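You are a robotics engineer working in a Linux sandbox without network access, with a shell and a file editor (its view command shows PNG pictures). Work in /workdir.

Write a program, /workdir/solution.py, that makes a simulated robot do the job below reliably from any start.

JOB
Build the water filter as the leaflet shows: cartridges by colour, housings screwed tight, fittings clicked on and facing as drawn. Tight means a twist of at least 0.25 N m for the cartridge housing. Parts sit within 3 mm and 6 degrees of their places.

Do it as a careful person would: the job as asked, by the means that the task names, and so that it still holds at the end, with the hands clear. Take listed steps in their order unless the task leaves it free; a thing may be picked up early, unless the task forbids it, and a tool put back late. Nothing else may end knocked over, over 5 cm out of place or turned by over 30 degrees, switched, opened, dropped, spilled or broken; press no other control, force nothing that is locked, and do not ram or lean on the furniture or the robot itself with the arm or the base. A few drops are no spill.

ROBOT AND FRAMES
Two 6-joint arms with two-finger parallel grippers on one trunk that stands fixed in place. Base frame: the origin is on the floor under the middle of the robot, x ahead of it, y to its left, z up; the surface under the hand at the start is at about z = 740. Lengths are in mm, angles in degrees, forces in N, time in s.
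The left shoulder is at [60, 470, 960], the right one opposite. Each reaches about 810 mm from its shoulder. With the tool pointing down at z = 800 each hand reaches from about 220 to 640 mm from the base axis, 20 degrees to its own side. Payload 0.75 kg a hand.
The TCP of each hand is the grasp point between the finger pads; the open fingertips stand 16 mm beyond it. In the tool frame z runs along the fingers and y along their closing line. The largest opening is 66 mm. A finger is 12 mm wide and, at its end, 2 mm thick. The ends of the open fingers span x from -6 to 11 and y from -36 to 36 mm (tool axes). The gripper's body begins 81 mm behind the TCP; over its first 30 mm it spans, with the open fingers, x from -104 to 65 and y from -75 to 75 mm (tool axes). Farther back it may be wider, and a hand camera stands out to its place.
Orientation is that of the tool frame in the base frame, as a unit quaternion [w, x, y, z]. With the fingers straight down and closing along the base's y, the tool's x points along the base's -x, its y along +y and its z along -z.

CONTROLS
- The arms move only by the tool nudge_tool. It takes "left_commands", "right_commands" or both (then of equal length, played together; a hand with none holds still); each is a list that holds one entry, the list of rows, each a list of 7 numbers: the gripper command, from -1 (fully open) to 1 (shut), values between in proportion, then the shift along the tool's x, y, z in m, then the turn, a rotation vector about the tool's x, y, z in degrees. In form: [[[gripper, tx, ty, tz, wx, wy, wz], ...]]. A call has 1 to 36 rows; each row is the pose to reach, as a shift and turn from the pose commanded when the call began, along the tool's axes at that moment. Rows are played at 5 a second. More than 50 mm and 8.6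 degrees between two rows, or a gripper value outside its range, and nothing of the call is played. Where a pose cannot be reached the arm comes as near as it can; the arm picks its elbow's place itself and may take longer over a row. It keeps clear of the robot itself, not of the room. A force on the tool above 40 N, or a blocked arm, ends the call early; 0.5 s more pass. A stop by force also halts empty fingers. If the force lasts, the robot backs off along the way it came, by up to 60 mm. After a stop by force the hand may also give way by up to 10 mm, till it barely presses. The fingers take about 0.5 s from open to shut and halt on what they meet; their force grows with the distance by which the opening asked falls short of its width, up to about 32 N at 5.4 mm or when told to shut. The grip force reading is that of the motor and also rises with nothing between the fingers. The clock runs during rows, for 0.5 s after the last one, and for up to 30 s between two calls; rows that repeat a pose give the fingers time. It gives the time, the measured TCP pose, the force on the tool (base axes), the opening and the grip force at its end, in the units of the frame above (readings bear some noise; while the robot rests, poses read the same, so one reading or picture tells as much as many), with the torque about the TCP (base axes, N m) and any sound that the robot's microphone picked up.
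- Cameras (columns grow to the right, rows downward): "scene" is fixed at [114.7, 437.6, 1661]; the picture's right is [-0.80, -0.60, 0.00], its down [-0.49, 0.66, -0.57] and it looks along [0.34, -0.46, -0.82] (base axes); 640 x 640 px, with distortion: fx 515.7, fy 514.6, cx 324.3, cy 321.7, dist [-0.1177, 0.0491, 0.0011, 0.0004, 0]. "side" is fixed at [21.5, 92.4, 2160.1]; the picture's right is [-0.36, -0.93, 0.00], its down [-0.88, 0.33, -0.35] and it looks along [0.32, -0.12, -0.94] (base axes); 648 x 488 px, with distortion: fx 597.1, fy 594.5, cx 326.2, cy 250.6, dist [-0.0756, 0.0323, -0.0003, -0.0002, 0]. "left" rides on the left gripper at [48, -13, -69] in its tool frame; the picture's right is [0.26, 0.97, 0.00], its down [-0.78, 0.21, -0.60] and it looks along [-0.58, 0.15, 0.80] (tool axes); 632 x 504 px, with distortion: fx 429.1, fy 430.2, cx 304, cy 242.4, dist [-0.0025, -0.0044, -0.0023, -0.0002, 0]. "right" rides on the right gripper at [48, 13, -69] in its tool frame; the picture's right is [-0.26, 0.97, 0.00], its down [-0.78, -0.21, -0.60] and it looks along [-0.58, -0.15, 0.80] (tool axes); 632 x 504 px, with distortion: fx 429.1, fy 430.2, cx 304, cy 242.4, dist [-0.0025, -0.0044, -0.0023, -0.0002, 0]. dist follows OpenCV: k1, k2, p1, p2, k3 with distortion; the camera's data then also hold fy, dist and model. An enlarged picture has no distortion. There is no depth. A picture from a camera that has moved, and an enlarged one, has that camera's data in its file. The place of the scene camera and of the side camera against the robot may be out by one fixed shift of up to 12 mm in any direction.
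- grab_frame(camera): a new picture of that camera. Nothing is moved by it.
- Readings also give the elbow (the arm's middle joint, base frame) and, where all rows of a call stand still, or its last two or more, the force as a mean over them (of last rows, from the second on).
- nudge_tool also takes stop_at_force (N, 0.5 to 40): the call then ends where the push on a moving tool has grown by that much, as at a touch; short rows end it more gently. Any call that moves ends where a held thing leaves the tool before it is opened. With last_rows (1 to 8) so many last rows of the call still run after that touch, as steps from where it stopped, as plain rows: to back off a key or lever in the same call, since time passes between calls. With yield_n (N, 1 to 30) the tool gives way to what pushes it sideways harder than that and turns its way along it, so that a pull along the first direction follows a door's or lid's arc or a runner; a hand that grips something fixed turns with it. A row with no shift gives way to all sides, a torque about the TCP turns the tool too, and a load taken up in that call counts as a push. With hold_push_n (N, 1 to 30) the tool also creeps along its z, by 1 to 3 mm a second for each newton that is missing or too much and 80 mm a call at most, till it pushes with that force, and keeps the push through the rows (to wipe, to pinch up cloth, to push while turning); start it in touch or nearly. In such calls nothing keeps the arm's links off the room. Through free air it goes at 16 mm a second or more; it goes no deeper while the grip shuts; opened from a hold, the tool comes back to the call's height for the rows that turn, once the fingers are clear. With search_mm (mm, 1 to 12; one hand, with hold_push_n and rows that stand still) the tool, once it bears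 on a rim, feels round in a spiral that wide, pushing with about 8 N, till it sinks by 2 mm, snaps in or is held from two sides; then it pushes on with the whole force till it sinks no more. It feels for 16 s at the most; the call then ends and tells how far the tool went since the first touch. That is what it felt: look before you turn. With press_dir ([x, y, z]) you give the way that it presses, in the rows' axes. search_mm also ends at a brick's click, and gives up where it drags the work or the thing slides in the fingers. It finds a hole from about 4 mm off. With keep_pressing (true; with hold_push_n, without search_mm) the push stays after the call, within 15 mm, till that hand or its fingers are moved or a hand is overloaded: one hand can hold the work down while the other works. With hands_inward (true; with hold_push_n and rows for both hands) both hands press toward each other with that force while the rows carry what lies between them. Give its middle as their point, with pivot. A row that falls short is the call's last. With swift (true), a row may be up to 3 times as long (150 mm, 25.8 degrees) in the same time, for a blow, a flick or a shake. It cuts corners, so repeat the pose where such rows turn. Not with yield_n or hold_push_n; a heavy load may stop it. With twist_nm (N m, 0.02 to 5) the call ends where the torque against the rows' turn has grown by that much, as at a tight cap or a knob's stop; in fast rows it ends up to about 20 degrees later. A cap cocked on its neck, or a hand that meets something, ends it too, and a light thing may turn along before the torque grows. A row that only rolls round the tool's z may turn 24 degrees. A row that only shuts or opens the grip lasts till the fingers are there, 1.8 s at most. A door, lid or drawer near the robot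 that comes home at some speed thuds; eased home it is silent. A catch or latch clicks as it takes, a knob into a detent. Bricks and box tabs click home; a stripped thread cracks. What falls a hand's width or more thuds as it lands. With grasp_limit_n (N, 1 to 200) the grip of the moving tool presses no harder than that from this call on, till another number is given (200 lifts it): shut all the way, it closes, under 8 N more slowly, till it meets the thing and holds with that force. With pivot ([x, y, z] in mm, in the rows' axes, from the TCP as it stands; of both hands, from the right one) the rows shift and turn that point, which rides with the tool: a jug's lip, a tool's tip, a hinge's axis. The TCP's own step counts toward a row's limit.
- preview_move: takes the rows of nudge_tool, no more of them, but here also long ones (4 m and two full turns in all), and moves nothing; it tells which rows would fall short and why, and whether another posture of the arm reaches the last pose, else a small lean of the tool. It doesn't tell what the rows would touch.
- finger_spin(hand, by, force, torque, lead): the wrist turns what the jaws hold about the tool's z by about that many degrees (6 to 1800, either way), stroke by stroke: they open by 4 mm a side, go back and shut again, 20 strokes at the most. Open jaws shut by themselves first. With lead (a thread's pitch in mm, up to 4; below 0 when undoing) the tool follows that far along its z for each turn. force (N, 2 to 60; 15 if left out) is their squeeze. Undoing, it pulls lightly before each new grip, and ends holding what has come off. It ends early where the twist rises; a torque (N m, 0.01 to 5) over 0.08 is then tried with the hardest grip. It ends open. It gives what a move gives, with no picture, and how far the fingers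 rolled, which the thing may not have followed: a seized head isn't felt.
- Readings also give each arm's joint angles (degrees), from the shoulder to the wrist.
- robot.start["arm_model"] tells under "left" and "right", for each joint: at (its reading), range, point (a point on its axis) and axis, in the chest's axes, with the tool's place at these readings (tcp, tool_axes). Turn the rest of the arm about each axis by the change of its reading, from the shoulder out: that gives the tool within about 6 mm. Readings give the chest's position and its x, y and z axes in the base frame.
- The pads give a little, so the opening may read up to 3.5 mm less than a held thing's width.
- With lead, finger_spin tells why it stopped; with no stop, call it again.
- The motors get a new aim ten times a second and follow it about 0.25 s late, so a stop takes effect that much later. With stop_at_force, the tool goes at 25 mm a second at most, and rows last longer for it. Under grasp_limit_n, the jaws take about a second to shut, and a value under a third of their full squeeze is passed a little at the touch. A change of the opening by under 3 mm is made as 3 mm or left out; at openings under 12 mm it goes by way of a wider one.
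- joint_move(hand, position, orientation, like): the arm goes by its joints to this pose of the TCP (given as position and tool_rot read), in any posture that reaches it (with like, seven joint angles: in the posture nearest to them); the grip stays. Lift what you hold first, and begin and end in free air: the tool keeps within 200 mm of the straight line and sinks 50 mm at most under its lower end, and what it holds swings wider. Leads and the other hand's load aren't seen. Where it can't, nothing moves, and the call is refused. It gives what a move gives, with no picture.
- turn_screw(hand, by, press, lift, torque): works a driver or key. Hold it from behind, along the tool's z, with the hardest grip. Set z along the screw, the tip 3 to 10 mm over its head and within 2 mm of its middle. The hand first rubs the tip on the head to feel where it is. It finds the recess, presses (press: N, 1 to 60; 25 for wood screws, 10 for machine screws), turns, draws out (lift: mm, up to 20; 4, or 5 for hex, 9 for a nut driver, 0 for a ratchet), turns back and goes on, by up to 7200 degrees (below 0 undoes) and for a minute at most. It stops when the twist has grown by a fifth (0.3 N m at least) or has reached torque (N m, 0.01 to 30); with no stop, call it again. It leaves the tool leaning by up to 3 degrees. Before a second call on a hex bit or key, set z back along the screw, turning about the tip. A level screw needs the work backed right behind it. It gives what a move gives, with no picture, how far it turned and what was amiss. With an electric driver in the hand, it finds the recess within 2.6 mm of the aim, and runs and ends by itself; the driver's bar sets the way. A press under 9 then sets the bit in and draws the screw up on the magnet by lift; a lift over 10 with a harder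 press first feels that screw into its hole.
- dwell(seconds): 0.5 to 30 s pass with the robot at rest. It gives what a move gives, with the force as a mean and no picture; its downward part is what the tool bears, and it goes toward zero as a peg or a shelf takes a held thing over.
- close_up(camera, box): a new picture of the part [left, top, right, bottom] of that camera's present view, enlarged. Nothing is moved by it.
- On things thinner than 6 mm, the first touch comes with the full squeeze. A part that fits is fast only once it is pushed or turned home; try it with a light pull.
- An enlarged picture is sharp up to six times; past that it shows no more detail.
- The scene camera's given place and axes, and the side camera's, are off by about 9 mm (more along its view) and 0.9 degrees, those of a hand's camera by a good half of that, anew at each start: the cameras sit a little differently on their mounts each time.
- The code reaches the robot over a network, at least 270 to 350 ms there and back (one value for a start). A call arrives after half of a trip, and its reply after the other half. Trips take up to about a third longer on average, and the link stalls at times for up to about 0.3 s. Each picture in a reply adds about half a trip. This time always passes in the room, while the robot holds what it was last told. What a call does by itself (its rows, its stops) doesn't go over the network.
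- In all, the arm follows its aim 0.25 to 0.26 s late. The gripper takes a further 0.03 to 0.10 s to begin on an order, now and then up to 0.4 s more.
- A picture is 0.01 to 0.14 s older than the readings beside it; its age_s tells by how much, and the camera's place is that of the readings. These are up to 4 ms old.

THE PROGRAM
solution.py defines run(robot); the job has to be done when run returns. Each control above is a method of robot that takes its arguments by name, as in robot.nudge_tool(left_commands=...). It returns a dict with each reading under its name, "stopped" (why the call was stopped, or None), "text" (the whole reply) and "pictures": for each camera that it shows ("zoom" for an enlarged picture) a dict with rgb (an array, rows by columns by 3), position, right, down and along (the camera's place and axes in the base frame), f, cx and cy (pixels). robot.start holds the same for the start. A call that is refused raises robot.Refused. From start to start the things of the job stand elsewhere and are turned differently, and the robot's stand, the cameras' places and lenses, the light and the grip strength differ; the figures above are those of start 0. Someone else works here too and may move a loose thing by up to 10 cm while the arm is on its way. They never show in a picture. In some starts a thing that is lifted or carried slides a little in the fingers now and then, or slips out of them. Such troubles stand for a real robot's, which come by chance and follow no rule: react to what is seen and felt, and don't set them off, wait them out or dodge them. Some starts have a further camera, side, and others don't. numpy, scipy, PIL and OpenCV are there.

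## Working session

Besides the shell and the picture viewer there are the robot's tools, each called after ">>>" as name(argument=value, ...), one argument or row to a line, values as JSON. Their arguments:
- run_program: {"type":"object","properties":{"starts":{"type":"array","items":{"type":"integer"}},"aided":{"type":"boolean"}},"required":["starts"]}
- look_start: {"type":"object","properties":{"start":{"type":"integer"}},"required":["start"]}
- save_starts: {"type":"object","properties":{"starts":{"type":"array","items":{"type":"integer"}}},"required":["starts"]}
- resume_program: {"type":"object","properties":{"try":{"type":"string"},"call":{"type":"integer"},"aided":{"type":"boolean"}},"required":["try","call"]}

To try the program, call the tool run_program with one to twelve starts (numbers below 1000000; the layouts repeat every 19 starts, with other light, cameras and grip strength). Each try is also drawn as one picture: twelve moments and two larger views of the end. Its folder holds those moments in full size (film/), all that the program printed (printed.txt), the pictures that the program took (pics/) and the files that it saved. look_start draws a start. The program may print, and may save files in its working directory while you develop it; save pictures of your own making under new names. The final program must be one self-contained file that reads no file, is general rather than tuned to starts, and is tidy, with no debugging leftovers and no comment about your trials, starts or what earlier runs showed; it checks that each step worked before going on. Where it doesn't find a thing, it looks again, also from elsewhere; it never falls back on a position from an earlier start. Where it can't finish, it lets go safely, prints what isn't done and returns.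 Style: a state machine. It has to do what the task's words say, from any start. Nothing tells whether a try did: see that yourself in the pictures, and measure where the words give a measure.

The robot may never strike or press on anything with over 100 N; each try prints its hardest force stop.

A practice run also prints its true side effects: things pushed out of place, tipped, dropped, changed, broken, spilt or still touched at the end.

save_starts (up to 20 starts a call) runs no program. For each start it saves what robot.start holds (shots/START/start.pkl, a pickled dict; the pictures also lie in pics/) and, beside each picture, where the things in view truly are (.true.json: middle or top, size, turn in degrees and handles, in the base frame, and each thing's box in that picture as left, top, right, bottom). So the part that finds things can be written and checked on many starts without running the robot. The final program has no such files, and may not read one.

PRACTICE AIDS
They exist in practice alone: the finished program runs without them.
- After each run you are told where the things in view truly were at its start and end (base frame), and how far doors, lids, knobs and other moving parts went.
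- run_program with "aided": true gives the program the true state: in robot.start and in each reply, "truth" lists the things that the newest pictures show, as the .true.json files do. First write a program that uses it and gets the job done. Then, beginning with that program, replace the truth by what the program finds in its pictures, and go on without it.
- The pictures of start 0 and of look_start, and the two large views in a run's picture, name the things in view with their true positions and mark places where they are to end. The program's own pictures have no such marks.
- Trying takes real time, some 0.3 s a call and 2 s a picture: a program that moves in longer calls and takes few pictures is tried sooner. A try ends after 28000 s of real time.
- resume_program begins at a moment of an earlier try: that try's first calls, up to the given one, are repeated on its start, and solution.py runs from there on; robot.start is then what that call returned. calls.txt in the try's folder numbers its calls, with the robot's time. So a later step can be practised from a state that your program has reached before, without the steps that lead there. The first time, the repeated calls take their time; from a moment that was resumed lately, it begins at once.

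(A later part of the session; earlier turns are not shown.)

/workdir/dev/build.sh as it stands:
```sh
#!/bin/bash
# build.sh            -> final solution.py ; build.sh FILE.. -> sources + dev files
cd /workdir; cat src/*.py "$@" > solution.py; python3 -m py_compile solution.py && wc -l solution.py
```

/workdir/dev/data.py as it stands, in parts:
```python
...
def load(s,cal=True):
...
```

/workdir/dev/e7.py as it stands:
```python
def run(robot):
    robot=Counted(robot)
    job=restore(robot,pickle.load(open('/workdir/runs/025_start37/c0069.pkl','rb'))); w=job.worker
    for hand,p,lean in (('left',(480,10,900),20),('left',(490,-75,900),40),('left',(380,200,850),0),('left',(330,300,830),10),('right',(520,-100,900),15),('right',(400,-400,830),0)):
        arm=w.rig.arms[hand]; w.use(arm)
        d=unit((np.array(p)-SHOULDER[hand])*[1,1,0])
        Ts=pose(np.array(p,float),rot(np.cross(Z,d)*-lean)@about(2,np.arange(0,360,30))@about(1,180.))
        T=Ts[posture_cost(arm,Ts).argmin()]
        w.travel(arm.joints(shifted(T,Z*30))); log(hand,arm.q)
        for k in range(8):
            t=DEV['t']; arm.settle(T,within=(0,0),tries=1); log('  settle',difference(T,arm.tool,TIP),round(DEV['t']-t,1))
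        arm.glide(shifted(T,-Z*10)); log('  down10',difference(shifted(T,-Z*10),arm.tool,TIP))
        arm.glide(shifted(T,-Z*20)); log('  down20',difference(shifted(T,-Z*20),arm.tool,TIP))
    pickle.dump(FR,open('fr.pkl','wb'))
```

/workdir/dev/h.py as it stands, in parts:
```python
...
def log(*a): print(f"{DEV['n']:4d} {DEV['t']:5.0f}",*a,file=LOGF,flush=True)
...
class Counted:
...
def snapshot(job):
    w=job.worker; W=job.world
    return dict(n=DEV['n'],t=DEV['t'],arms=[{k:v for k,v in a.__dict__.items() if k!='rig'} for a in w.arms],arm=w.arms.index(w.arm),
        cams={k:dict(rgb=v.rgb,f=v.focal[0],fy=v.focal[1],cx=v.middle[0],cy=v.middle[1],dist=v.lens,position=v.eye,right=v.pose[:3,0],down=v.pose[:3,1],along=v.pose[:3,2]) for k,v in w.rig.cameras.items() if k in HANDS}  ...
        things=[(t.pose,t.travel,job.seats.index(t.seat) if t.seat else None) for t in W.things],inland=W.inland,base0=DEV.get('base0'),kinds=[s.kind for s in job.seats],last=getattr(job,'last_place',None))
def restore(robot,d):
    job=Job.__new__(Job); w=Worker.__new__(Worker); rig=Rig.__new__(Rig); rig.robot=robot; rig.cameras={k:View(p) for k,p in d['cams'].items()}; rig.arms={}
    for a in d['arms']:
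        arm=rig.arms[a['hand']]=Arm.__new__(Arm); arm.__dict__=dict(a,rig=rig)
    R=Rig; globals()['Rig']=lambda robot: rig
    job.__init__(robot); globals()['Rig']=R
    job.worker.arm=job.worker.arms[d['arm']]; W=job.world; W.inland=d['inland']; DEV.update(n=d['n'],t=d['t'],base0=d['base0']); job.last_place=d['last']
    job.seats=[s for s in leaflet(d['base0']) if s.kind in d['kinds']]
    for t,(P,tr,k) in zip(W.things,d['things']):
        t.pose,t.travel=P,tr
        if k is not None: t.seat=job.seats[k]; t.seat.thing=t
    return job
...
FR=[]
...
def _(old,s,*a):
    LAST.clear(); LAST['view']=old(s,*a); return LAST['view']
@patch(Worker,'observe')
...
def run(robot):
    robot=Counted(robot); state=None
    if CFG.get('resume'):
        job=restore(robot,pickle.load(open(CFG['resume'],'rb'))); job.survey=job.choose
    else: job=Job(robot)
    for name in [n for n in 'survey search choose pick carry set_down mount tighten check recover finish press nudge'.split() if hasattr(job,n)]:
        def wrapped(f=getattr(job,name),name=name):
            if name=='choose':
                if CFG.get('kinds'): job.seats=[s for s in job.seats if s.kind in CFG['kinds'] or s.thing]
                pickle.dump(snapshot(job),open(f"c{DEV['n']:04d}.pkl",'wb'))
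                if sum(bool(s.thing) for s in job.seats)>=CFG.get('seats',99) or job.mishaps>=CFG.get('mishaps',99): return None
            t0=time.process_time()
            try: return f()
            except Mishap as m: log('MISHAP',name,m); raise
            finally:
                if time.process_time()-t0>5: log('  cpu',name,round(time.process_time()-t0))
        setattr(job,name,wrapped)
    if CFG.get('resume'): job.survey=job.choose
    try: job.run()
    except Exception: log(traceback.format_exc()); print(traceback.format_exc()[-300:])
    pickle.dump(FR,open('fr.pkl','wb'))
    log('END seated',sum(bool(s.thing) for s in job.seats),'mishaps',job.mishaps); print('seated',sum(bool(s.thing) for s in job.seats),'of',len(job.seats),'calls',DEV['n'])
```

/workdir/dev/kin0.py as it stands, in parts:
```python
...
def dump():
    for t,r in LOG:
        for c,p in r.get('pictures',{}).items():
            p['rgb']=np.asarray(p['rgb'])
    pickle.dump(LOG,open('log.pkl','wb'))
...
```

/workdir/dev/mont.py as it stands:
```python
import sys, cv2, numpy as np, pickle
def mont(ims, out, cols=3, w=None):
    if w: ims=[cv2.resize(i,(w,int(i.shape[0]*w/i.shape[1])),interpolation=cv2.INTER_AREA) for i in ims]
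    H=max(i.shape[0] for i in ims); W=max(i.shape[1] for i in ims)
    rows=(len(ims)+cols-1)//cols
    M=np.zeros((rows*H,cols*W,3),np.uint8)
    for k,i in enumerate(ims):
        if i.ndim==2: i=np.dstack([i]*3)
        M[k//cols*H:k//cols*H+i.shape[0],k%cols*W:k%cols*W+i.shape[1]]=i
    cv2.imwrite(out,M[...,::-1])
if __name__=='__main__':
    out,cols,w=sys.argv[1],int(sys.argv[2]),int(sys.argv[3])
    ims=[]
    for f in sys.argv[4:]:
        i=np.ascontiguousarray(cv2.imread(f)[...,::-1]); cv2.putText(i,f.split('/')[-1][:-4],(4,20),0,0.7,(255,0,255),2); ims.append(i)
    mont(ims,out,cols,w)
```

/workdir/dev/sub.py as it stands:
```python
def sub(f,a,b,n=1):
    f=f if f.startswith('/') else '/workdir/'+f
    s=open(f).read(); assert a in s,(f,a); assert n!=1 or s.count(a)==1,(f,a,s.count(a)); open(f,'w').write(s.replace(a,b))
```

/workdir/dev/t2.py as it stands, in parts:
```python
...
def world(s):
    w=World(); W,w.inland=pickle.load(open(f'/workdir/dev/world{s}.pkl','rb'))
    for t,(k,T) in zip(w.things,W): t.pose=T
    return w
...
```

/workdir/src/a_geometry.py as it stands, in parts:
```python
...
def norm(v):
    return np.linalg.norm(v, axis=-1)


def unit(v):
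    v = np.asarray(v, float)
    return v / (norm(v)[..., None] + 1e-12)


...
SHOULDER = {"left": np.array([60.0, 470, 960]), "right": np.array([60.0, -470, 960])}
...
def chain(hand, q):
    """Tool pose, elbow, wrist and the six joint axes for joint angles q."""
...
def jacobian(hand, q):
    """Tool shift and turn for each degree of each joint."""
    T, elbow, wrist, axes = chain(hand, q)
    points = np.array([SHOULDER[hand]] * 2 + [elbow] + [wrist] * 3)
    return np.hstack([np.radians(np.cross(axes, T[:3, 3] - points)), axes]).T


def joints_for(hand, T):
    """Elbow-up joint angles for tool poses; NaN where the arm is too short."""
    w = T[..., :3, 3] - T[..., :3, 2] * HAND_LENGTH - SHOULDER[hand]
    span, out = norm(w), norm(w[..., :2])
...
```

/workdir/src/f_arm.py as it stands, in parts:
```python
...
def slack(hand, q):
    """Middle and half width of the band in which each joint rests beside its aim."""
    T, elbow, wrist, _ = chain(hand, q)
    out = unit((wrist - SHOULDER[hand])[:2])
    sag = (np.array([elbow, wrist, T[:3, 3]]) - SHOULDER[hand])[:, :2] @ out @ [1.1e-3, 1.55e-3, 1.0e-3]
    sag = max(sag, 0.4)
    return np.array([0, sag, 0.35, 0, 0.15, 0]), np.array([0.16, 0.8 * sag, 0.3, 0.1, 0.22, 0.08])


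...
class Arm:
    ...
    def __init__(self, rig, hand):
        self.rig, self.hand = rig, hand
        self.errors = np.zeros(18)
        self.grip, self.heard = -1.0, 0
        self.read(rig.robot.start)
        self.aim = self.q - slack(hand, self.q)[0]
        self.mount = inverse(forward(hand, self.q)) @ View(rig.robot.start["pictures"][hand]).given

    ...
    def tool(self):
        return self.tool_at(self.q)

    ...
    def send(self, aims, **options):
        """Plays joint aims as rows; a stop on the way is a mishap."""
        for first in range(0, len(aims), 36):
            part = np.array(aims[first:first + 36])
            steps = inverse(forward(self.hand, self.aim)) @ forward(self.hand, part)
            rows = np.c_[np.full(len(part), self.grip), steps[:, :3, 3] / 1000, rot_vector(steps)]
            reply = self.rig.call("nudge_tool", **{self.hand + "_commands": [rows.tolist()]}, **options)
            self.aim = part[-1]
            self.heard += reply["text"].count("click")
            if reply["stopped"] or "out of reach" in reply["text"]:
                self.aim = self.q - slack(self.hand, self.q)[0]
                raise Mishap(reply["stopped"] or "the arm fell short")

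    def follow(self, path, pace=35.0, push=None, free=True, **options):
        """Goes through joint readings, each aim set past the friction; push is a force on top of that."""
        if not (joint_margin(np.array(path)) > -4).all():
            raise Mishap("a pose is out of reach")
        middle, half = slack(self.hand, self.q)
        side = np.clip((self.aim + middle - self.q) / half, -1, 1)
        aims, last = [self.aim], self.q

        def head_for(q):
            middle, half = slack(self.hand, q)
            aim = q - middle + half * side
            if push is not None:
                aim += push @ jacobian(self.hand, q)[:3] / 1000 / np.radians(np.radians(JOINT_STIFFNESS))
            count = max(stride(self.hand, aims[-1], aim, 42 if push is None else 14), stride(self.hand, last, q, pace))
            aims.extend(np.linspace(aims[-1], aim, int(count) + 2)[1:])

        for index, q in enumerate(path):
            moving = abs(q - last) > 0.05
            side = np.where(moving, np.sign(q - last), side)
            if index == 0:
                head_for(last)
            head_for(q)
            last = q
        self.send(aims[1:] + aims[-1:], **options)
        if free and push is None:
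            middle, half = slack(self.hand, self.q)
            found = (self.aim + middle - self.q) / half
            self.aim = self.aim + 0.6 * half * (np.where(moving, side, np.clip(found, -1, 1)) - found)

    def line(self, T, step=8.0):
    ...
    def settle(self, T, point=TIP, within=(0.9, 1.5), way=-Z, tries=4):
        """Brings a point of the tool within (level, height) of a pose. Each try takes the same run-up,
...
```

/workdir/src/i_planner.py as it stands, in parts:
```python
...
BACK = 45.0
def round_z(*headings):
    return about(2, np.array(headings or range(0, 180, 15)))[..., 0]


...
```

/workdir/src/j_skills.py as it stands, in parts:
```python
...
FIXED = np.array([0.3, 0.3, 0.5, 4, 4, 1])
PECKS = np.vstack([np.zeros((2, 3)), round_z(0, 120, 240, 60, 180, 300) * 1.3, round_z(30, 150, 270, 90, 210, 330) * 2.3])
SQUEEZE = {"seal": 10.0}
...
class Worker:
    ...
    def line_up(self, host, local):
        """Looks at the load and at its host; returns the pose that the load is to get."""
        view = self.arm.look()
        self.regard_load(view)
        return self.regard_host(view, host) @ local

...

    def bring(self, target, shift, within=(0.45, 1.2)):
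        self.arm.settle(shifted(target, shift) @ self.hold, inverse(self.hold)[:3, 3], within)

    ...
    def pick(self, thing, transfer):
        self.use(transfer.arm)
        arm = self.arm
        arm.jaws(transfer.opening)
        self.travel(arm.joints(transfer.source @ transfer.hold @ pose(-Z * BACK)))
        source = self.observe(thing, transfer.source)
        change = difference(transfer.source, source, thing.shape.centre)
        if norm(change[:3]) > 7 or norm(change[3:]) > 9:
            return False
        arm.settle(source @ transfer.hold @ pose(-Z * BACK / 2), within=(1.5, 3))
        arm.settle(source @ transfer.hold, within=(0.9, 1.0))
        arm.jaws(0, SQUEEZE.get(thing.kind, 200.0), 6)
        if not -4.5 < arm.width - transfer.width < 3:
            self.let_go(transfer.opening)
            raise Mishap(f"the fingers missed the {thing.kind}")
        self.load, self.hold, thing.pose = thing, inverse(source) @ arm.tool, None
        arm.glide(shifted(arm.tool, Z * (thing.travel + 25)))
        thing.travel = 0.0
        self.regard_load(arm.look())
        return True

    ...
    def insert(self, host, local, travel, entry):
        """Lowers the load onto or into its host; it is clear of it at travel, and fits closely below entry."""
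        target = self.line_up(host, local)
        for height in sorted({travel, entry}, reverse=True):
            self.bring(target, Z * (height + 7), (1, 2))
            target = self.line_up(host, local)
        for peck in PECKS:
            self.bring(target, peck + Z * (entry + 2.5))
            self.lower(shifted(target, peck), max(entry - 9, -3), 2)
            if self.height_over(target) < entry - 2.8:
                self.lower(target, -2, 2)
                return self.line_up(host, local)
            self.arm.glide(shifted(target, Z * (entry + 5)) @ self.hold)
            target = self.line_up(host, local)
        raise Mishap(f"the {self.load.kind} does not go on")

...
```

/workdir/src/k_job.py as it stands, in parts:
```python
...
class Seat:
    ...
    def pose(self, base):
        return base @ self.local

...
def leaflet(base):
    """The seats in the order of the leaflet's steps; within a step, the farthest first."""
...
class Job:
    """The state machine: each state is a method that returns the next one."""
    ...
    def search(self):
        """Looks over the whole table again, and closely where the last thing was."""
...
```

```bash
cd /workdir && cat > /tmp/e.py <<'EOF'
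import sys; sys.path.insert(0,'dev')
from sub import sub
sub('src/f_arm.py','''    T, elbow, wrist, _ = chain(hand, q)
    out = unit((wrist - SHOULDER[hand])[:2])
    sag = (np.array([elbow, wrist, T[:3, 3]]) - SHOULDER[hand])[:, :2] @ out @ [1.1e-3, 1.55e-3, 1.0e-3]
    sag = max(sag, 0.4)
    return np.array([0, sag, 0.35, 0, 0.15, 0]), np.array([0.16, 0.8 * sag, 0.3, 0.1, 0.22, 0.08])
''','''    T, elbow, wrist, axes = chain(hand, q)
    reach = (np.array([elbow, wrist, T[:3, 3]]) - SHOULDER[hand])[:, :2] @ unit((wrist - SHOULDER[hand])[:2])
    shoulder = max(reach @ [1.1e-3, 1.55e-3, 1.0e-3], 0.4)
    forearm = (reach - reach[0]) @ [0, 1.55e-3, 1.0e-3]
    roll, pitch = axes[3:5] @ np.cross(Z, T[:3, 2])
    middle = np.array([0, 0.15 + 0.93 * shoulder, 0.36 * forearm, 0.44 * roll, 0.06 + 0.24 * pitch, 0])
    return middle, np.array([0.15, 0.3 + 0.61 * shoulder, 0.45, 0.12, 0.2, 0.13])
''')
sub('src/f_arm.py','''        self.aim = self.q - slack(hand, self.q)[0]
        self.mount''','''        self.aim, self.doubt = self.q, 1.0
        self.mount''')
sub('src/f_arm.py','''                self.aim = self.q - slack(self.hand, self.q)[0]
                raise''','''                self.aim, self.doubt = self.q - slack(self.hand, self.q)[0], 8.0
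                raise''')
sub('src/f_arm.py','''        self.send(aims[1:] + aims[-1:], **options)
        if free and push is None:
            middle, half = slack(self.hand, self.q)
            found = (self.aim + middle - self.q) / half
            self.aim = self.aim + 0.6 * half * (np.where(moving, side, np.clip(found, -1, 1)) - found)
''','''        self.doubt += 0.08 + min(abs(last - self.q).max() / 40, 1)
        self.send(aims[1:] + aims[-1:], **options)
        if free and push is None:
            middle, half = slack(self.hand, self.q)
            found = (self.aim + middle - self.q) / half
            self.doubt /= 1 + self.doubt
            self.aim = self.aim + self.doubt * half * (np.where(moving, side, np.clip(found, -1, 1)) - found)
''')
sub('dev/h.py',"arm.__dict__=dict(a,rig=rig)","arm.__dict__=dict({'doubt':3.0},**a,rig=rig)")
sub('dev/e7.py',"(380,200,850)","(380,200,870)")
EOF
python3 /tmp/e.py; dev/build.sh dev/h.py dev/e7.py
```

```text
2188 solution.py
```

>>> resume_program(
  try="025_start37",
  call=69,
)

```text
start 37: the program ran to its end; ended at 300 s after 67 calls; force stops 0; side effects: none; picture: runs/030_start37/film.png
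truly, at the start (base frame, mm): water filter base middle [481.0, 4.0, 770.0], turned -84.0 degrees; housing seal middle [529.0, 389.0, 766.0], turned -90.0 degrees; sediment cartridge middle [293.0, 110.0, 782.0], turned 53.0 degrees; cartridge plug middle [373.0, 48.0, 750.0], turned -120.0 degrees; housing seal middle [529.0, 321.0, 766.0], turned -90.0 degrees; carbon cartridge middle [361.0, 224.0, 782.0], turned -124.0 degrees; cartridge plug middle [299.0, 207.0, 750.0], turned -179.0 degrees; housing seal middle [529.0, 253.0, 766.0], turned -90.0 degrees; resin cartridge middle [379.0, 294.0, 782.0], turned 167.0 degrees; cartridge plug middle [612.0, 282.0, 750.0], turned -63.0 degrees; inlet strainer middle [599.0, 357.0, 748.0], turned -54.0 degrees; chrome collar middle [356.0, -451.0, 744.0], turned 141.0 degrees; chrome collar middle [428.0, -232.0, 744.0], turned 70.0 degrees; cartridge housing middle [624.0, -247.0, 768.0], turned 97.0 degrees; cartridge housing middle [621.0, -435.0, 768.0], turned -159.0 degrees; cartridge housing middle [538.0, -260.0, 796.0], turned -113.0 degrees
truly, at the end (base frame, mm): water filter base middle [481.0, 4.0, 770.0], turned -84.0 degrees; housing seal middle [529.0, 389.0, 766.0], turned -90.0 degrees; sediment cartridge middle [293.0, 110.0, 782.0], turned 53.0 degrees; cartridge plug middle [373.0, 48.0, 750.0], turned -120.0 degrees; housing seal middle [529.0, 321.0, 766.0], turned -90.0 degrees; carbon cartridge middle [361.0, 224.0, 782.0], turned -124.0 degrees; cartridge plug middle [299.0, 207.0, 750.0], turned -179.0 degrees; housing seal middle [529.0, 253.0, 766.0], turned -90.0 degrees; resin cartridge middle [379.0, 294.0, 782.0], turned 167.0 degrees; cartridge plug middle [612.0, 282.0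, 750.0], turned -63.0 degrees; inlet strainer middle [599.0, 357.0, 748.0], turned -54.0 degrees; chrome collar middle [356.0, -451.0, 744.0], turned 141.0 degrees; chrome collar middle [428.0, -232.0, 744.0], turned 70.0 degrees; cartridge housing middle [624.0, -247.0, 768.0], turned 97.0 degrees; cartridge housing middle [621.0, -435.0, 768.0], turned -159.0 degrees; cartridge housing middle [538.0, -260.0, 796.0], turned -113.0 degrees
```

```bash
cd /workdir && python3 - <<'EOF'
import re,numpy as np,glob
for f in ['runs/029_start37/log.txt',sorted(glob.glob('runs/*/log.txt'))[-1]]:
    R=[];D=[]
    for l in open(f):
        m=re.search(r'(settle|down10|down20) \[(.*)\]',l)
        if m: (R if m[1]=='settle' else D).append([float(x) for x in m[2].split()])
    R=np.array(R).reshape(6,8,6); print(f,'first',np.sqrt((R[:,0]**2).mean(0)).round(2),'rest',np.sqrt((R[:,1:]**2).mean((0,1))).round(2),'down',np.median(np.abs(D),0).round(2))
EOF
```

```text
runs/029_start37/log.txt first [1.32 0.89 2.49 0.2  0.17 0.22] rest [0.97 1.16 1.19 0.14 0.15 0.14] down [1.1  0.55 1.5  0.1  0.15 0.15]
runs/030_start37/log.txt first [0.89 1.02 2.19 0.18 0.16 0.14] rest [1.11 1.05 1.12 0.13 0.12 0.12] down [0.6  0.6  0.95 0.1  0.1  0.1 ]
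```

```bash
cd /workdir && cat > /tmp/e.py <<'EOF'
import sys; sys.path.insert(0,'dev')
from sub import sub
sub('dev/h.py',"things=[(t.pose,t.travel,job.seats.index(t.seat) if t.seat else None) for t in W.things]","things=[(t.pose,t.travel,(t.seat.kind,t.seat.local) if t.seat else None) for t in W.things]")
sub('dev/h.py',"job.seats=[s for s in leaflet(d['base0']) if s.kind in d['kinds']]","job.seats=leaflet(d['base0'])")
sub('dev/h.py',"t.seat=job.seats[k]; t.seat.thing=t","t.seat=min((s for s in job.seats if s.kind==k[0]),key=lambda s:norm(s.local[:3,3]-k[1][:3,3])); t.seat.thing=t")
sub('dev/h.py',"    robot=Counted(robot); state=None\n","    robot=Counted(robot); log(os.getcwd())\n")
sub('dev/h.py','''    LAST.clear(); LAST['view']=old(s,*a); return LAST['view']''','''    LAST.clear(); LAST['view']=v=old(s,*a); w=DEV.get('worker')
    if w and w.world.surveyed: LOOKS.append(dict(n=DEV['n'],hand=s.hand,pose=v.pose,tool=s.tool,width=s.width,jpg=cv2.imencode('.jpg',v.rgb[...,::-1],[cv2.IMWRITE_JPEG_QUALITY,97])[1],focal=v.focal,middle=v.middle,lens=v.lens,things=[(t.kind,t.pose) for t in w.world.things],load=(w.load.kind,w.load_pose) if w.load else None))
    return v''')
sub('dev/h.py',"FR=[]\n","FR=[]; LOOKS=[]\n")
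sub('dev/h.py',"    pickle.dump(FR,open('fr.pkl','wb'))\n","    pickle.dump(FR,open('fr.pkl','wb')); pickle.dump(LOOKS,open('looks.pkl','wb'))\n")
sub('dev/h.py',"    else: job=Job(robot)\n","    else: job=Job(robot)\n    DEV['worker']=job.worker\n")
sub('src/j_skills.py','''within=(0.45, 1.2)):''','''within=(1.5, 2)):''')
sub('src/j_skills.py','''        arm.settle(source @ transfer.hold @ pose(-Z * BACK / 2), within=(1.5, 3))
        arm.settle(source @ transfer.hold, within=(0.9, 1.0))
''','''        tool = source @ transfer.hold
        arm.settle(tool @ pose(-Z * BACK / 2), within=(2.5, 4), way=tool[:3, 2])
        arm.settle(tool, within=(1.6, 1.2), way=tool[:3, 2])
''')
sub('src/j_skills.py','''            self.bring(target, Z * (height + 7), (1, 2))
            target = self.line_up(host, local)
        for peck in PECKS:
            self.bring(target, peck + Z * (entry + 2.5))
''','''            self.bring(target, Z * (height + 6))
            target = self.line_up(host, local)
        for peck in PECKS:
            self.bring(target, peck + Z * (entry + 5), (2, 3))
''')
sub('src/j_skills.py','''PECKS = np.vstack([np.zeros((2, 3)), round_z(0, 120, 240, 60, 180, 300) * 1.3, round_z(30, 150, 270, 90, 210, 330) * 2.3])''',
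'''PECKS = np.vstack([np.zeros((4, 3)), round_z(0, 120, 240, 60, 180, 300) * 1.5])''')
EOF
python3 /tmp/e.py; echo '{"kinds":["strainer","gauge","elbow","collar","cap","faucet"],"mishaps":4}' > dev/cfg.json; dev/build.sh dev/h.py
```

```text
2178 solution.py
```

>>> run_program(
  starts=[37,34],
)

```text
start 37: the program ran to its end; ended at 690 s after 283 calls; force stops 0; side effects: none; picture: runs/031_start37/film.png
truly, at the start (base frame, mm): water filter base middle [481.0, 4.0, 770.0], turned -84.0 degrees; housing seal middle [529.0, 389.0, 766.0], turned -90.0 degrees; sediment cartridge middle [293.0, 110.0, 782.0], turned 53.0 degrees; cartridge plug middle [373.0, 48.0, 750.0], turned -120.0 degrees; housing seal middle [529.0, 321.0, 766.0], turned -90.0 degrees; carbon cartridge middle [361.0, 224.0, 782.0], turned -124.0 degrees; cartridge plug middle [299.0, 207.0, 750.0], turned -179.0 degrees; housing seal middle [529.0, 253.0, 766.0], turned -90.0 degrees; resin cartridge middle [379.0, 294.0, 782.0], turned 167.0 degrees; cartridge plug middle [612.0, 282.0, 750.0], turned -63.0 degrees; inlet strainer middle [599.0, 357.0, 748.0], turned -54.0 degrees; chrome collar middle [356.0, -451.0, 744.0], turned 141.0 degrees; chrome collar middle [428.0, -232.0, 744.0], turned 70.0 degrees; cartridge housing middle [624.0, -247.0, 768.0], turned 97.0 degrees; cartridge housing middle [621.0, -435.0, 768.0], turned -159.0 degrees; cartridge housing middle [538.0, -260.0, 796.0], turned -113.0 degrees
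truly, at the end (base frame, mm): water filter base middle [481.0, 4.0, 770.0], turned -84.0 degrees; housing seal middle [530.0, 389.0, 766.0], turned -90.0 degrees; sediment cartridge middle [293.0, 110.0, 782.0], turned 53.0 degrees; cartridge plug middle [373.0, 48.0, 750.0], turned -120.0 degrees; housing seal middle [529.0, 321.0, 766.0], turned -90.0 degrees; carbon cartridge middle [361.0, 224.0, 782.0], turned -124.0 degrees; cartridge plug middle [299.0, 207.0, 750.0], turned -179.0 degrees; housing seal middle [529.0, 253.0, 766.0], turned -90.0 degrees; resin cartridge middle [379.0, 294.0, 782.0], turned 167.0 degrees; cartridge plug middle [612.0, 282.0, 750.0], turned -63.0 degrees; chrome collar middle [356.0, -451.0, 744.0], turned 141.0 degrees; chrome collar middle [428.0, -232.0, 744.0], turned 70.0 degrees; cartridge housing middle [624.0, -247.0, 768.0], turned 97.0 degrees; cartridge housing middle [621.0, -435.0, 768.0], turned -159.0 degrees; cartridge housing middle [538.0, -260.0, 796.0], turned -113.0 degrees; inlet elbow middle [494.0, 167.0, 792.0], turned -84.0 degrees
Setback: the arm fell short.
Setback: the base is not where it was.
Setback: the arm fell short.
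Setback: the arm fell short.
seated 2 of 7 calls 283

start 34: the program ran to its end; ended at 750 s after 297 calls; force stops 0; side effects: none; picture: runs/031_start34/film.png
truly, at the start (base frame, mm): water filter base middle [560.0, -156.0, 770.0], turned -92.0 degrees; housing seal middle [553.0, 269.0, 766.0], turned -74.0 degrees; sediment cartridge middle [315.0, 54.0, 782.0], turned -129.0 degrees; cartridge plug middle [421.0, -83.0, 750.0], turned -29.0 degrees; housing seal middle [572.0, 203.0, 766.0], turned -74.0 degrees; carbon cartridge middle [355.0, -71.0, 782.0], turned -73.0 degrees; cartridge plug middle [456.0, 46.0, 750.0], turned 101.0 degrees; housing seal middle [590.0, 138.0, 766.0], turned -74.0 degrees; resin cartridge middle [392.0, 105.0, 782.0], turned 63.0 degrees; cartridge plug middle [704.0, 129.0, 750.0], turned -174.0 degrees; inlet strainer middle [444.0, -31.0, 751.0], turned 11.0 degrees; chrome collar middle [685.0, -251.0, 744.0], turned 81.0 degrees; chrome collar middle [318.0, -356.0, 744.0], turned -52.0 degrees; cartridge housing middle [595.0, -394.0, 796.0], turned -89.0 degrees; cartridge housing middle [672.0, -521.0, 768.0], turned 57.0 degrees; cartridge housing middle [511.0, -394.0, 796.0], turned -95.0 degrees
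truly, at the end (base frame, mm): water filter base middle [560.0, -156.0, 770.0], turned -92.0 degrees; housing seal middle [553.0, 269.0, 766.0], turned -74.0 degrees; sediment cartridge middle [315.0, 54.0, 782.0], turned -129.0 degrees; cartridge plug middle [421.0, -83.0, 750.0], turned -29.0 degrees; housing seal middle [572.0, 203.0, 766.0], turned -74.0 degrees; carbon cartridge middle [355.0, -71.0, 782.0], turned -73.0 degrees; cartridge plug middle [456.0, 46.0, 750.0], turned 101.0 degrees; housing seal middle [590.0, 138.0, 766.0], turned -74.0 degrees; resin cartridge middle [392.0, 105.0, 782.0], turned 63.0 degrees; cartridge plug middle [704.0, 129.0, 750.0], turned -174.0 degrees; inlet strainer middle [593.0, -6.0, 783.0], turned -55.0 degrees; chrome collar middle [685.0, -251.0, 744.0], turned 81.0 degrees; chrome collar middle [318.0, -356.0, 744.0], turned -52.0 degrees; cartridge housing middle [595.0, -394.0, 796.0], turned -89.0 degrees; cartridge housing middle [672.0, -521.0, 768.0], turned 57.0 degrees; cartridge housing middle [511.0, -394.0, 796.0], turned -95.0 degrees
Setback: the base is not where it was.
Setback: the base is not where it was.
Setback: a elbow is not found.
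Setback: a elbow is not found.
seated 1 of 7 calls 297
```

```bash
cd /workdir; cut -c1-190 runs/031_start37/log.txt | sed 's/  */ /g' | tail -n +5
```

```text
 69 159 cpu survey 34
 69 159 TRANSFER strainer left from [592. 363. 751.] tilt 69 lean 4 w 19.6 -> SEAT [491. 165. 771.] tilt 0 lean 65 cost 2.3
 70 189 jaws 32 -> 32.0 [-0.3 -0.8 -1.4]
 72 196 observe strainer q0.78 s1.00 n1 [ 1.2 1.2 -1.3 0.9 0.9 -7.1]
 75 202 jaws 0 -> 17.3 [-0.1 -0.3 -0.8]
 77 204 load strainer q0.82 s0.68 n1 [ 0.1 -0.8 -1.2 0.5 -2.5 -1.3] w 17.3
 79 211 load strainer q0.70 s0.62 n25 [-0.2 -0.5 -0.7 7.2 2.2 -0.1] w 17.3
 79 211 host base q0.84 s0.77 n1 [ 0.3 0.1 0.4 0. 0.1 -0. ]
 79 211 rel [ 0.2 0.4 35.5 7.3 2. 0.1]
 80 214 bring [ 0. 0. 19.3] miss [ 0.3 -0.2 1.3 -0.1 -0.4 0.1] n 1
 81 214 load strainer q0.68 s0.65 n25 [ 0.2 0.8 -0.4 6.3 0.4 -0. ] w 17.3
 81 214 host base q0.72 s0.82 n1 [-0.3 -0.3 0.3 0. -0. -0.1]
 81 214 rel [ 0.5 0.9 20.2 6.2 0.1 0.2]
 82 217 bring [ 0. 0. 18.3] miss [ 0.4 -0.3 0.5 -0.1 -0.1 -0.2] n 1
 83 219 lower 4.3 F2 [-0.2 -0.4 4.6 0.1 0. 0.2] F [-4.8 0.6 3.4] w 17.3
 84 220 lower -2.0 F2 [ 0.8 -0.7 2.3 -0.1 0.4 -0. ] F [-11.2 3.6 14.8] w 17.3
 85 220 load strainer q0.69 s0.26 n25 [ 1.1 -7.6 3.1 -9. -1.4 0.1] w 17.3
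 85 220 host base q0.55 s0.88 n4 [ 0. 0.4 0.4 -0.1 -0. -0.1]
 85 220 rel [ 1.5 -8.7 5.5 -9.1 -1. 0.2]
 86 223 jaws 32 -> 32.3 [0.2 0. 0.2]
 88 226 host base q0.80 s0.79 n1 [ 0.3 0.5 -0. 0.3 -0. 0.3]
 88 226 check strainer q0.84 s0.46 [ 0. -0.5 0.9 -0.4 -0.2 -0. ]
 88 226 cpu choose 10
 88 226 TRANSFER elbow left from [608. 106. 753.] tilt 89 lean 25 w 47.3 -> table [320. -13. 740.] tilt 0 lean 70 cost 8.7
 89 238 jaws 59 -> 59.2 [-0.7 0.4 2.1]
 91 245 observe elbow q0.86 s0.86 n1 [ 0.3 0.2 0.5 -0.2 -0.8 0.2]
 94 252 jaws 0 -> 46.6 [ 1.1 0.2 -0.5]
 96 254 load elbow q0.93 s1.00 n1 [ 2. -1.6 -0.3 -0.2 0.3 -0.1] w 46.6
 98 264 MISHAP carry the arm fell short
 99 265 jaws 66.0 -> 65.6 [ 0.4 -0.5 -0.1]
 146 373 cpu search 11
 146 373 cpu choose 9
 146 373 TRANSFER elbow right from [389. 7. 751.] tilt 91 lean 4 w 31.0 -> table [354. -52. 755.] tilt 90 lean 1 cost 7.7
 147 394 jaws 43 -> 42.8 [-1.7 -1.4 1.9]
 149 398 observe elbow q0.85 s0.91 n1 [-0.2 -0.3 2.4 -3.2 2.1 0.5]
 157 415 jaws 0 -> 29.6 [-0.4 -0.5 -1.4]
 159 417 load elbow q0.94 s0.68 n1 [-0. 0.1 -0.1 0.2 -0.2 0.1] w 29.6
 162 426 load elbow q0.88 s0.68 n1 [-0.1 0.1 -0.2 0.1 -0. 0.1] w 29.6
 164 430 bring [0. 0. 5.] miss [-0.1 0.6 -0.9 -0.1 -0.3 0.1] n 2
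 165 432 lower -3.0 F0.0 [-0.1 -0. -0.4 -0. 0. 0.2] F [-1.6 -1.9 7.9] w 29.6
 166 434 jaws 43 -> 42.5 [-1.1 -1.8 -5.9]
 168 436 observe elbow q0.59 s0.85 n2 [ 0.1 0.1 -0.7 0.2 0.2 0.1]
 168 436 TRANSFER elbow left from [332. -60. 753.] tilt 90 lean 51 w 31.0 -> SEAT [491. 165. 770.] tilt 0 lean 40 cost 2.8
 170 445 jaws 43 -> 42.5 [-0.6 0.3 0.2]
 172 452 observe elbow q0.63 s1.00 n2 [ 0.7 0.1 0.4 -0. -0.4 0.1]
 178 464 jaws 0 -> 29.6 [ 0.3 -0.4 0.1]
 180 466 load elbow q0.79 s0.99 n1 [ 0. 0.4 -0.4 -0.4 0.9 0.5] w 29.6
 182 474 load elbow q0.99 s0.99 n1 [-0. -0.2 0.2 -0.4 0. -0. ] w 29.6
 182 474 host base q0.92 s0.08 n1 [-0.2 0.1 -0.4 -0. 0.1 0.3]
 182 474 rel [-0.8 1.7 48.1 -0.1 0.1 -0. ]
 183 476 bring [ 0. 0. 29.4] miss [-0.8 -1.1 -0.4 -0. -0.3 0.2] n 1
 184 476 load elbow q0.99 s0.99 n1 [-0. 0. 0. 0.1 0. 0. ] w 29.6
 184 476 host base q0.90 s0.05 n1 [ 0.5 -0.4 -0.2 -0. 0. -0. ]
 184 476 rel [-1.3 -0.7 28.7 0. -0.2 0.2]
 184 476 bring [ 0. 0. 28.4] miss [-1.3 -0.7 0.3 0. -0.2 0.2] n 0
 185 478 lower 14.4 F2 [-0.6 1.3 14.9 0.5 -0.2 -0.1] F [-2.4 2.7 5.4] w 29.6
 186 480 lower -2.0 F2 [ 2.8 -0.8 13.7 0.3 -0.9 -0.1] F [-16.1 10.2 22.4] w 29.6
 187 480 load elbow q0.91 s0.92 n1 [0.2 1. 0.2 1.5 1.2 0. ] w 29.6
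 187 480 host base q0.91 s0.02 n4 [-8.1 -0.4 0.2 0. 0. -5.7]
 187 480 rel [-4.3 2.4 13.4 1.7 0.3 5.6]
 188 483 lower -3.0 F6 [-2.8 2.7 13.9 0.1 -0. 1.2] F [-13.3 7.2 19.1] w 29.6
 189 485 lower -3.0 F12 [0.7 4.2 1.5 0.4 0. 0.3] F [-12.1 10.2 22.8] w 29.6
 190 486 lower -3.0 F18 [0.6 4.2 0.7 0.6 0.1 0.2] F [-11.5 14.2 26.8] w 29.2
 191 488 lower -3.0 F24 [-0.2 5. -4.8 0.6 0.4 -0.1] F [-7.5 7.8 30.2] w 27.2
 192 489 lower -3.0 F28 [-0.3 4.9 -4.9 0.7 0.4 -0.2] F [-3.6 6. 32.1] w 27.2
 194 491 load elbow q0.47 s0.97 n25 [-7. -6.4 1.1 -7.4 7.2 0. ] w 27.2
 194 491 host base q0.19 s0.03 n4 [-0.1 -0.6 -0.4 -0.1 0. 0. ]
 194 491 MISHAP mount the base is not where it was
 195 493 jaws 66.0 -> 66.0 [ 0. -1. 0.1]
 241 599 cpu search 5
 241 599 TRANSFER elbow left from [492. 173. 793.] tilt 1 lean 1 w 31.0 -> SEAT [498. 163. 770.] tilt 0 lean 0 cost 0.0
 243 607 jaws 43 -> 42.8 [ 0.1 0. -0.1]
 245 612 observe elbow q0.86 s0.84 n1 [-0.4 -0.6 -0.4 0. 0.2 0.1]
 248 618 jaws 0 -> 29.9 [-0.6 0.1 -1.3]
 250 621 load elbow q0.86 s0.92 n1 [-0.3 0.5 0.5 0.5 0.4 -0.4] w 29.9
 252 624 load elbow q0.78 s0.92 n1 [-0. -0.1 0. -0.2 0.1 0. ] w 29.9
 252 624 host base q0.92 s0.46 n4 [ 7. -0.7 -0.7 -0.3 0.1 5.7]
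 252 624 rel [ 7.1 0.6 48.9 0.2 0.2 -5.5]
 253 626 bring [ 0. 0. 29.4] miss [ 1.3 -0. -1.2 -0. -0. -0.2] n 1
 254 626 load elbow q0.86 s0.92 n1 [ 0. 0.1 -0. 0.2 -0. 0. ] w 29.9
 254 626 host base q0.95 s0.49 n1 [ 0.8 0.5 0.1 0.1 0.1 -0.3]
 254 626 rel [-0.3 -0.1 26.4 -0.2 -0. 0.1]
 254 626 bring [ 0. 0. 28.4] miss [-0.3 -0.1 -2. -0.2 -0. 0.1] n 0
 255 628 lower 14.4 F2 [-1.6 0.4 14.6 0.2 0.4 0. ] F [-1.7 1.3 8.6] w 29.9
 256 630 lower -2.0 F2 [-0.3 0. 0.5 0.5 0.2 -0.1] F [-0.1 0.5 13.1] w 29.9
 257 630 load elbow q0.89 s0.92 n1 [-0.3 0.3 0.1 0.4 0.4 0.1] w 29.9
 257 630 host base q0.91 s0.35 n1 [-0.3 0.1 -0.3 0.1 0. -0.1]
 257 630 rel [-0.4 0.2 0.9 0.9 0.8 0.1]
 258 633 lower -3.0 F6 [-0.4 0.7 1.4 0.1 -0.1 -0.1] F [ 6.6 -5.9 3.9] w 29.9
 259 634 !! heard: snap
 259 634 lower -3.0 F12 [-0.5 0.3 -0.6 0.1 0.1 -0.2] F [-7. 5.6 16.1] w 29.9
 260 636 lower -3.0 F18 [-0.3 0.1 -0.9 -0. -0. -0.3] F [ 8. -7.7 22.7] w 29.9
 261 637 lower -3.0 F24 [-0.2 0.2 -1.1 0.1 -0.2 -0.3] F [ 0.9 -1. 23.8] w 29.9
 262 639 lower -3.0 F28 [-0.3 -0. -1.4 0.1 -0.2 -0.3] F [ 8.3 -5.8 25.2] w 29.9
 264 640 load elbow q0.87 s0.92 n1 [-0.5 0. 0.8 0.3 1. 0.3] w 29.9
 264 640 host base q0.90 s0.34 n1 [ 0. 0.1 0.4 -0. -0.1 0.1]
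 264 640 rel [-0.9 0.4 -0. 0.6 1.2 -0.1]
 265 642 jaws 43 -> 42.8 [1.5 0.2 0.9]
 267 645 host base q0.96 s0.68 n1 [ 0. 0.1 -0.1 0.1 0.3 0. ]
 267 645 check elbow q0.93 s1.00 [-0. -0.1 -0.4 0.2 -0.2 -0.2]
 267 645 cpu choose 11
 267 645 TRANSFER gauge right from [ 323. -275. 752.] tilt 96 lean 27 w 42.0 -> table [300. 12. 740.] tilt 0 lean 69 cost 6.6
 269 662 jaws 54 -> 53.7 [-0. -0.1 -0. ]
 271 666 observe gauge q0.78 s0.73 n1 [-0.6 0.5 -1.1 0.9 -1. 0.8]
 277 678 jaws 0 -> 40.8 [-0.8 -0.1 -1. ]
 279 680 load gauge q0.90 s0.75 n1 [-0.5 0.5 -0. -2.3 -0.1 -0.8] w 40.8
 280 686 MISHAP carry the arm fell short
 281 688 jaws 66.0 -> 66.0 [-1. 0.5 -0.9]
 282 689 MISHAP search the arm fell short
 283 690 jaws 66.0 -> 66.0 [-0.1 -0.1 -0.2]
 283 690 END seated 2 mishaps 4
```

```bash
cd /workdir && cut -c1-190 runs/031_start34/log.txt | sed 's/  */ /g' | tail -n +5 | grep -v "bring\|jaws"; grep -n "^98\|^ *98\|^280\|^282" runs/031_start37/calls.txt | cut -c1-300; head -3 runs/031_start37/calls.txt | cut -c1-200; head -1 runs/031_start37/log.txt
```

```text
 70 161 cpu survey 34
 70 161 TRANSFER strainer right from [445. -32. 751.] tilt 0 lean 40 w 19.6 -> SEAT [595. -6. 771.] tilt 0 lean 40 cost 1.8
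 74 201 observe strainer q0.82 s1.00 n1 [ 0. 0.6 0. -0.1 0.1 -0.1]
 82 215 load strainer q0.60 s0.75 n25 [-0.5 3.9 -0.7 3.7 1. 0. ] w 18.3
 84 221 load strainer q0.72 s0.76 n1 [-0.6 -0.5 0. -0.8 1.3 -0. ] w 18.3
 84 221 host base q0.80 s0.09 n1 [ 0.1 0.1 0.1 0. 0. -0.1]
 84 221 rel [-1.6 -0.7 36.4 -0.8 1.3 -0. ]
 86 224 load strainer q0.77 s0.78 n1 [-1.2 -0.7 0.4 -0.7 1. 0. ] w 18.3
 86 224 host base q0.87 s0.09 n1 [ 0.1 0. 0.1 0. -0. -0.1]
 86 224 rel [-1.4 0.4 21.7 -0.5 0.8 0.1]
 88 228 lower 4.3 F2 [ 0.5 0. 4.6 0.1 -0.1 0.1] F [7.6 5.3 3. ] w 18.3
 89 229 lower -2.0 F2 [0.6 0.2 1. 0.1 0. 0.1] F [-9.3 -9.9 5.2] w 18.3
 90 229 load strainer q0.74 s0.56 n1 [-0.8 -0.5 0.3 -0. -0. -0. ] w 18.3
 90 229 host base q0.81 s0.08 n1 [-0. -0.2 -0.1 -0. -0. 0. ]
 90 229 rel [-0.1 -0.1 1.5 0.1 -0. 0.1]
 93 234 host base q0.98 s0.10 n1 [ 0.3 -0. 0.1 -0. 0. -0. ]
 93 234 check strainer q0.97 s0.78 [ -0.2 0. 0.7 -0.1 -0.2 130.1]
 93 234 cpu choose 9
 93 234 TRANSFER elbow right from [ 382. -237. 754.] tilt 92 lean 42 w 31.0 -> table [ 436. -645. 740.] tilt 0 lean 50 cost 7.3
 96 250 observe elbow q0.85 s1.00 n1 [-0.4 0.3 -1.1 0.7 3.5 -0.8]
 101 259 load elbow q0.85 s0.60 n1 [-0.1 -0.5 0. -0.2 -0.5 -0.2] w 29.7
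 103 268 load elbow q0.69 s0.62 n25 [ 0.3 0.1 0.1 0.5 -0.7 -0.1] w 29.7
 105 272 lower -3.0 F0.0 [ 1.7 -2.2 0.6 -0. -0.7 -0.2] F [-4.4 2.3 7.9] w 29.7
 108 276 observe elbow q0.73 s0.94 n1 [ 1.4 -2.4 0.5 -0.1 -0.2 -0.4]
 108 276 TRANSFER elbow right from [ 441. -654. 762.] tilt 0 lean 50 w 31.0 -> SEAT [595. -6. 770.] tilt 0 lean 50 cost 2.2
 112 288 observe elbow q0.65 s0.86 n2 [-0.3 0.3 0.1 -0. 0.1 0.8]
 117 297 load elbow q0.75 s0.74 n1 [ 1.9 -0.6 -0.2 -0.3 -0.1 -0.6] w 29.7
 120 307 load elbow q0.93 s0.74 n1 [-0.1 -0.1 -0.2 0. 0.1 -0. ] w 29.7
 120 307 host base q0.00 s0.00 n4 [0. 0. 0. 0. 0. 0.]
 120 307 MISHAP mount the base is not where it was
 170 433 cpu choose 7
 170 433 TRANSFER elbow left from [552. 49. 761.] tilt 180 lean 40 w 31.0 -> table [386. 380. 755.] tilt 90 lean 51 cost 13.1
 173 451 observe elbow q0.77 s1.00 n1 [-0.6 0.4 0.2 0. 0. -0.2]
 180 463 load elbow q0.94 s0.95 n1 [ 0.7 -0.9 0.1 -0.2 0.3 -0.8] w 29.7
 182 471 load elbow q0.80 s0.94 n1 [ 0.3 0. 0.1 0.1 0.1 -0.2] w 29.7
 184 475 lower -3.0 F0.0 [ 1. -0.4 -0.7 0.2 -0.2 0.1] F [-4. 1.6 7.7] w 29.7
 187 480 observe elbow q0.80 s1.00 n1 [ 1.1 0.1 -0.7 -0.1 -0.1 0.1]
 187 480 cpu choose 8
 187 480 TRANSFER elbow left from [409. 388. 753.] tilt 90 lean 34 w 47.3 -> SEAT [595. -6. 770.] tilt 0 lean 60 cost 5.4
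 190 499 observe elbow q0.78 s0.85 n1 [-0.3 -0.5 -0.4 -1.6 -0.4 0.2]
 199 514 load elbow q0.98 s0.90 n1 [-0.3 -0.9 0. 0.1 0. -0.6] w 46.6
 201 521 load elbow q0.86 s0.90 n1 [ 0.1 0. -0. -0. -0.2 0.1] w 46.6
 201 521 host base q0.00 s0.00 n4 [0. 0. 0. 0. 0. 0.]
 201 521 MISHAP mount the base is not where it was
 247 628 MISHAP search a elbow is not found
 296 744 MISHAP search a elbow is not found
 297 749 END seated 1 mishaps 4
98:98 263.5 s nudge_tool
280:280 685.8 s nudge_tool
282:282 688.6 s nudge_tool
1 2.9 s nudge_tool
2 7.2 s nudge_tool
3 12.2 s nudge_tool
   0     0 /workdir/runs/031_start37
```

```bash
cd /workdir && python3 dev/mont.py v/a.jpg 3 520 runs/031_start34/p0086look_strainer.jpg runs/031_start34/p0120look_elbow.jpg runs/031_start34/p0201look_elbow.jpg runs/031_start37/p0081look_strainer.jpg runs/031_start37/p0184look_elbow.jpg runs/031_start37/p0254look_elbow.jpg
```

```text
(no output)
```

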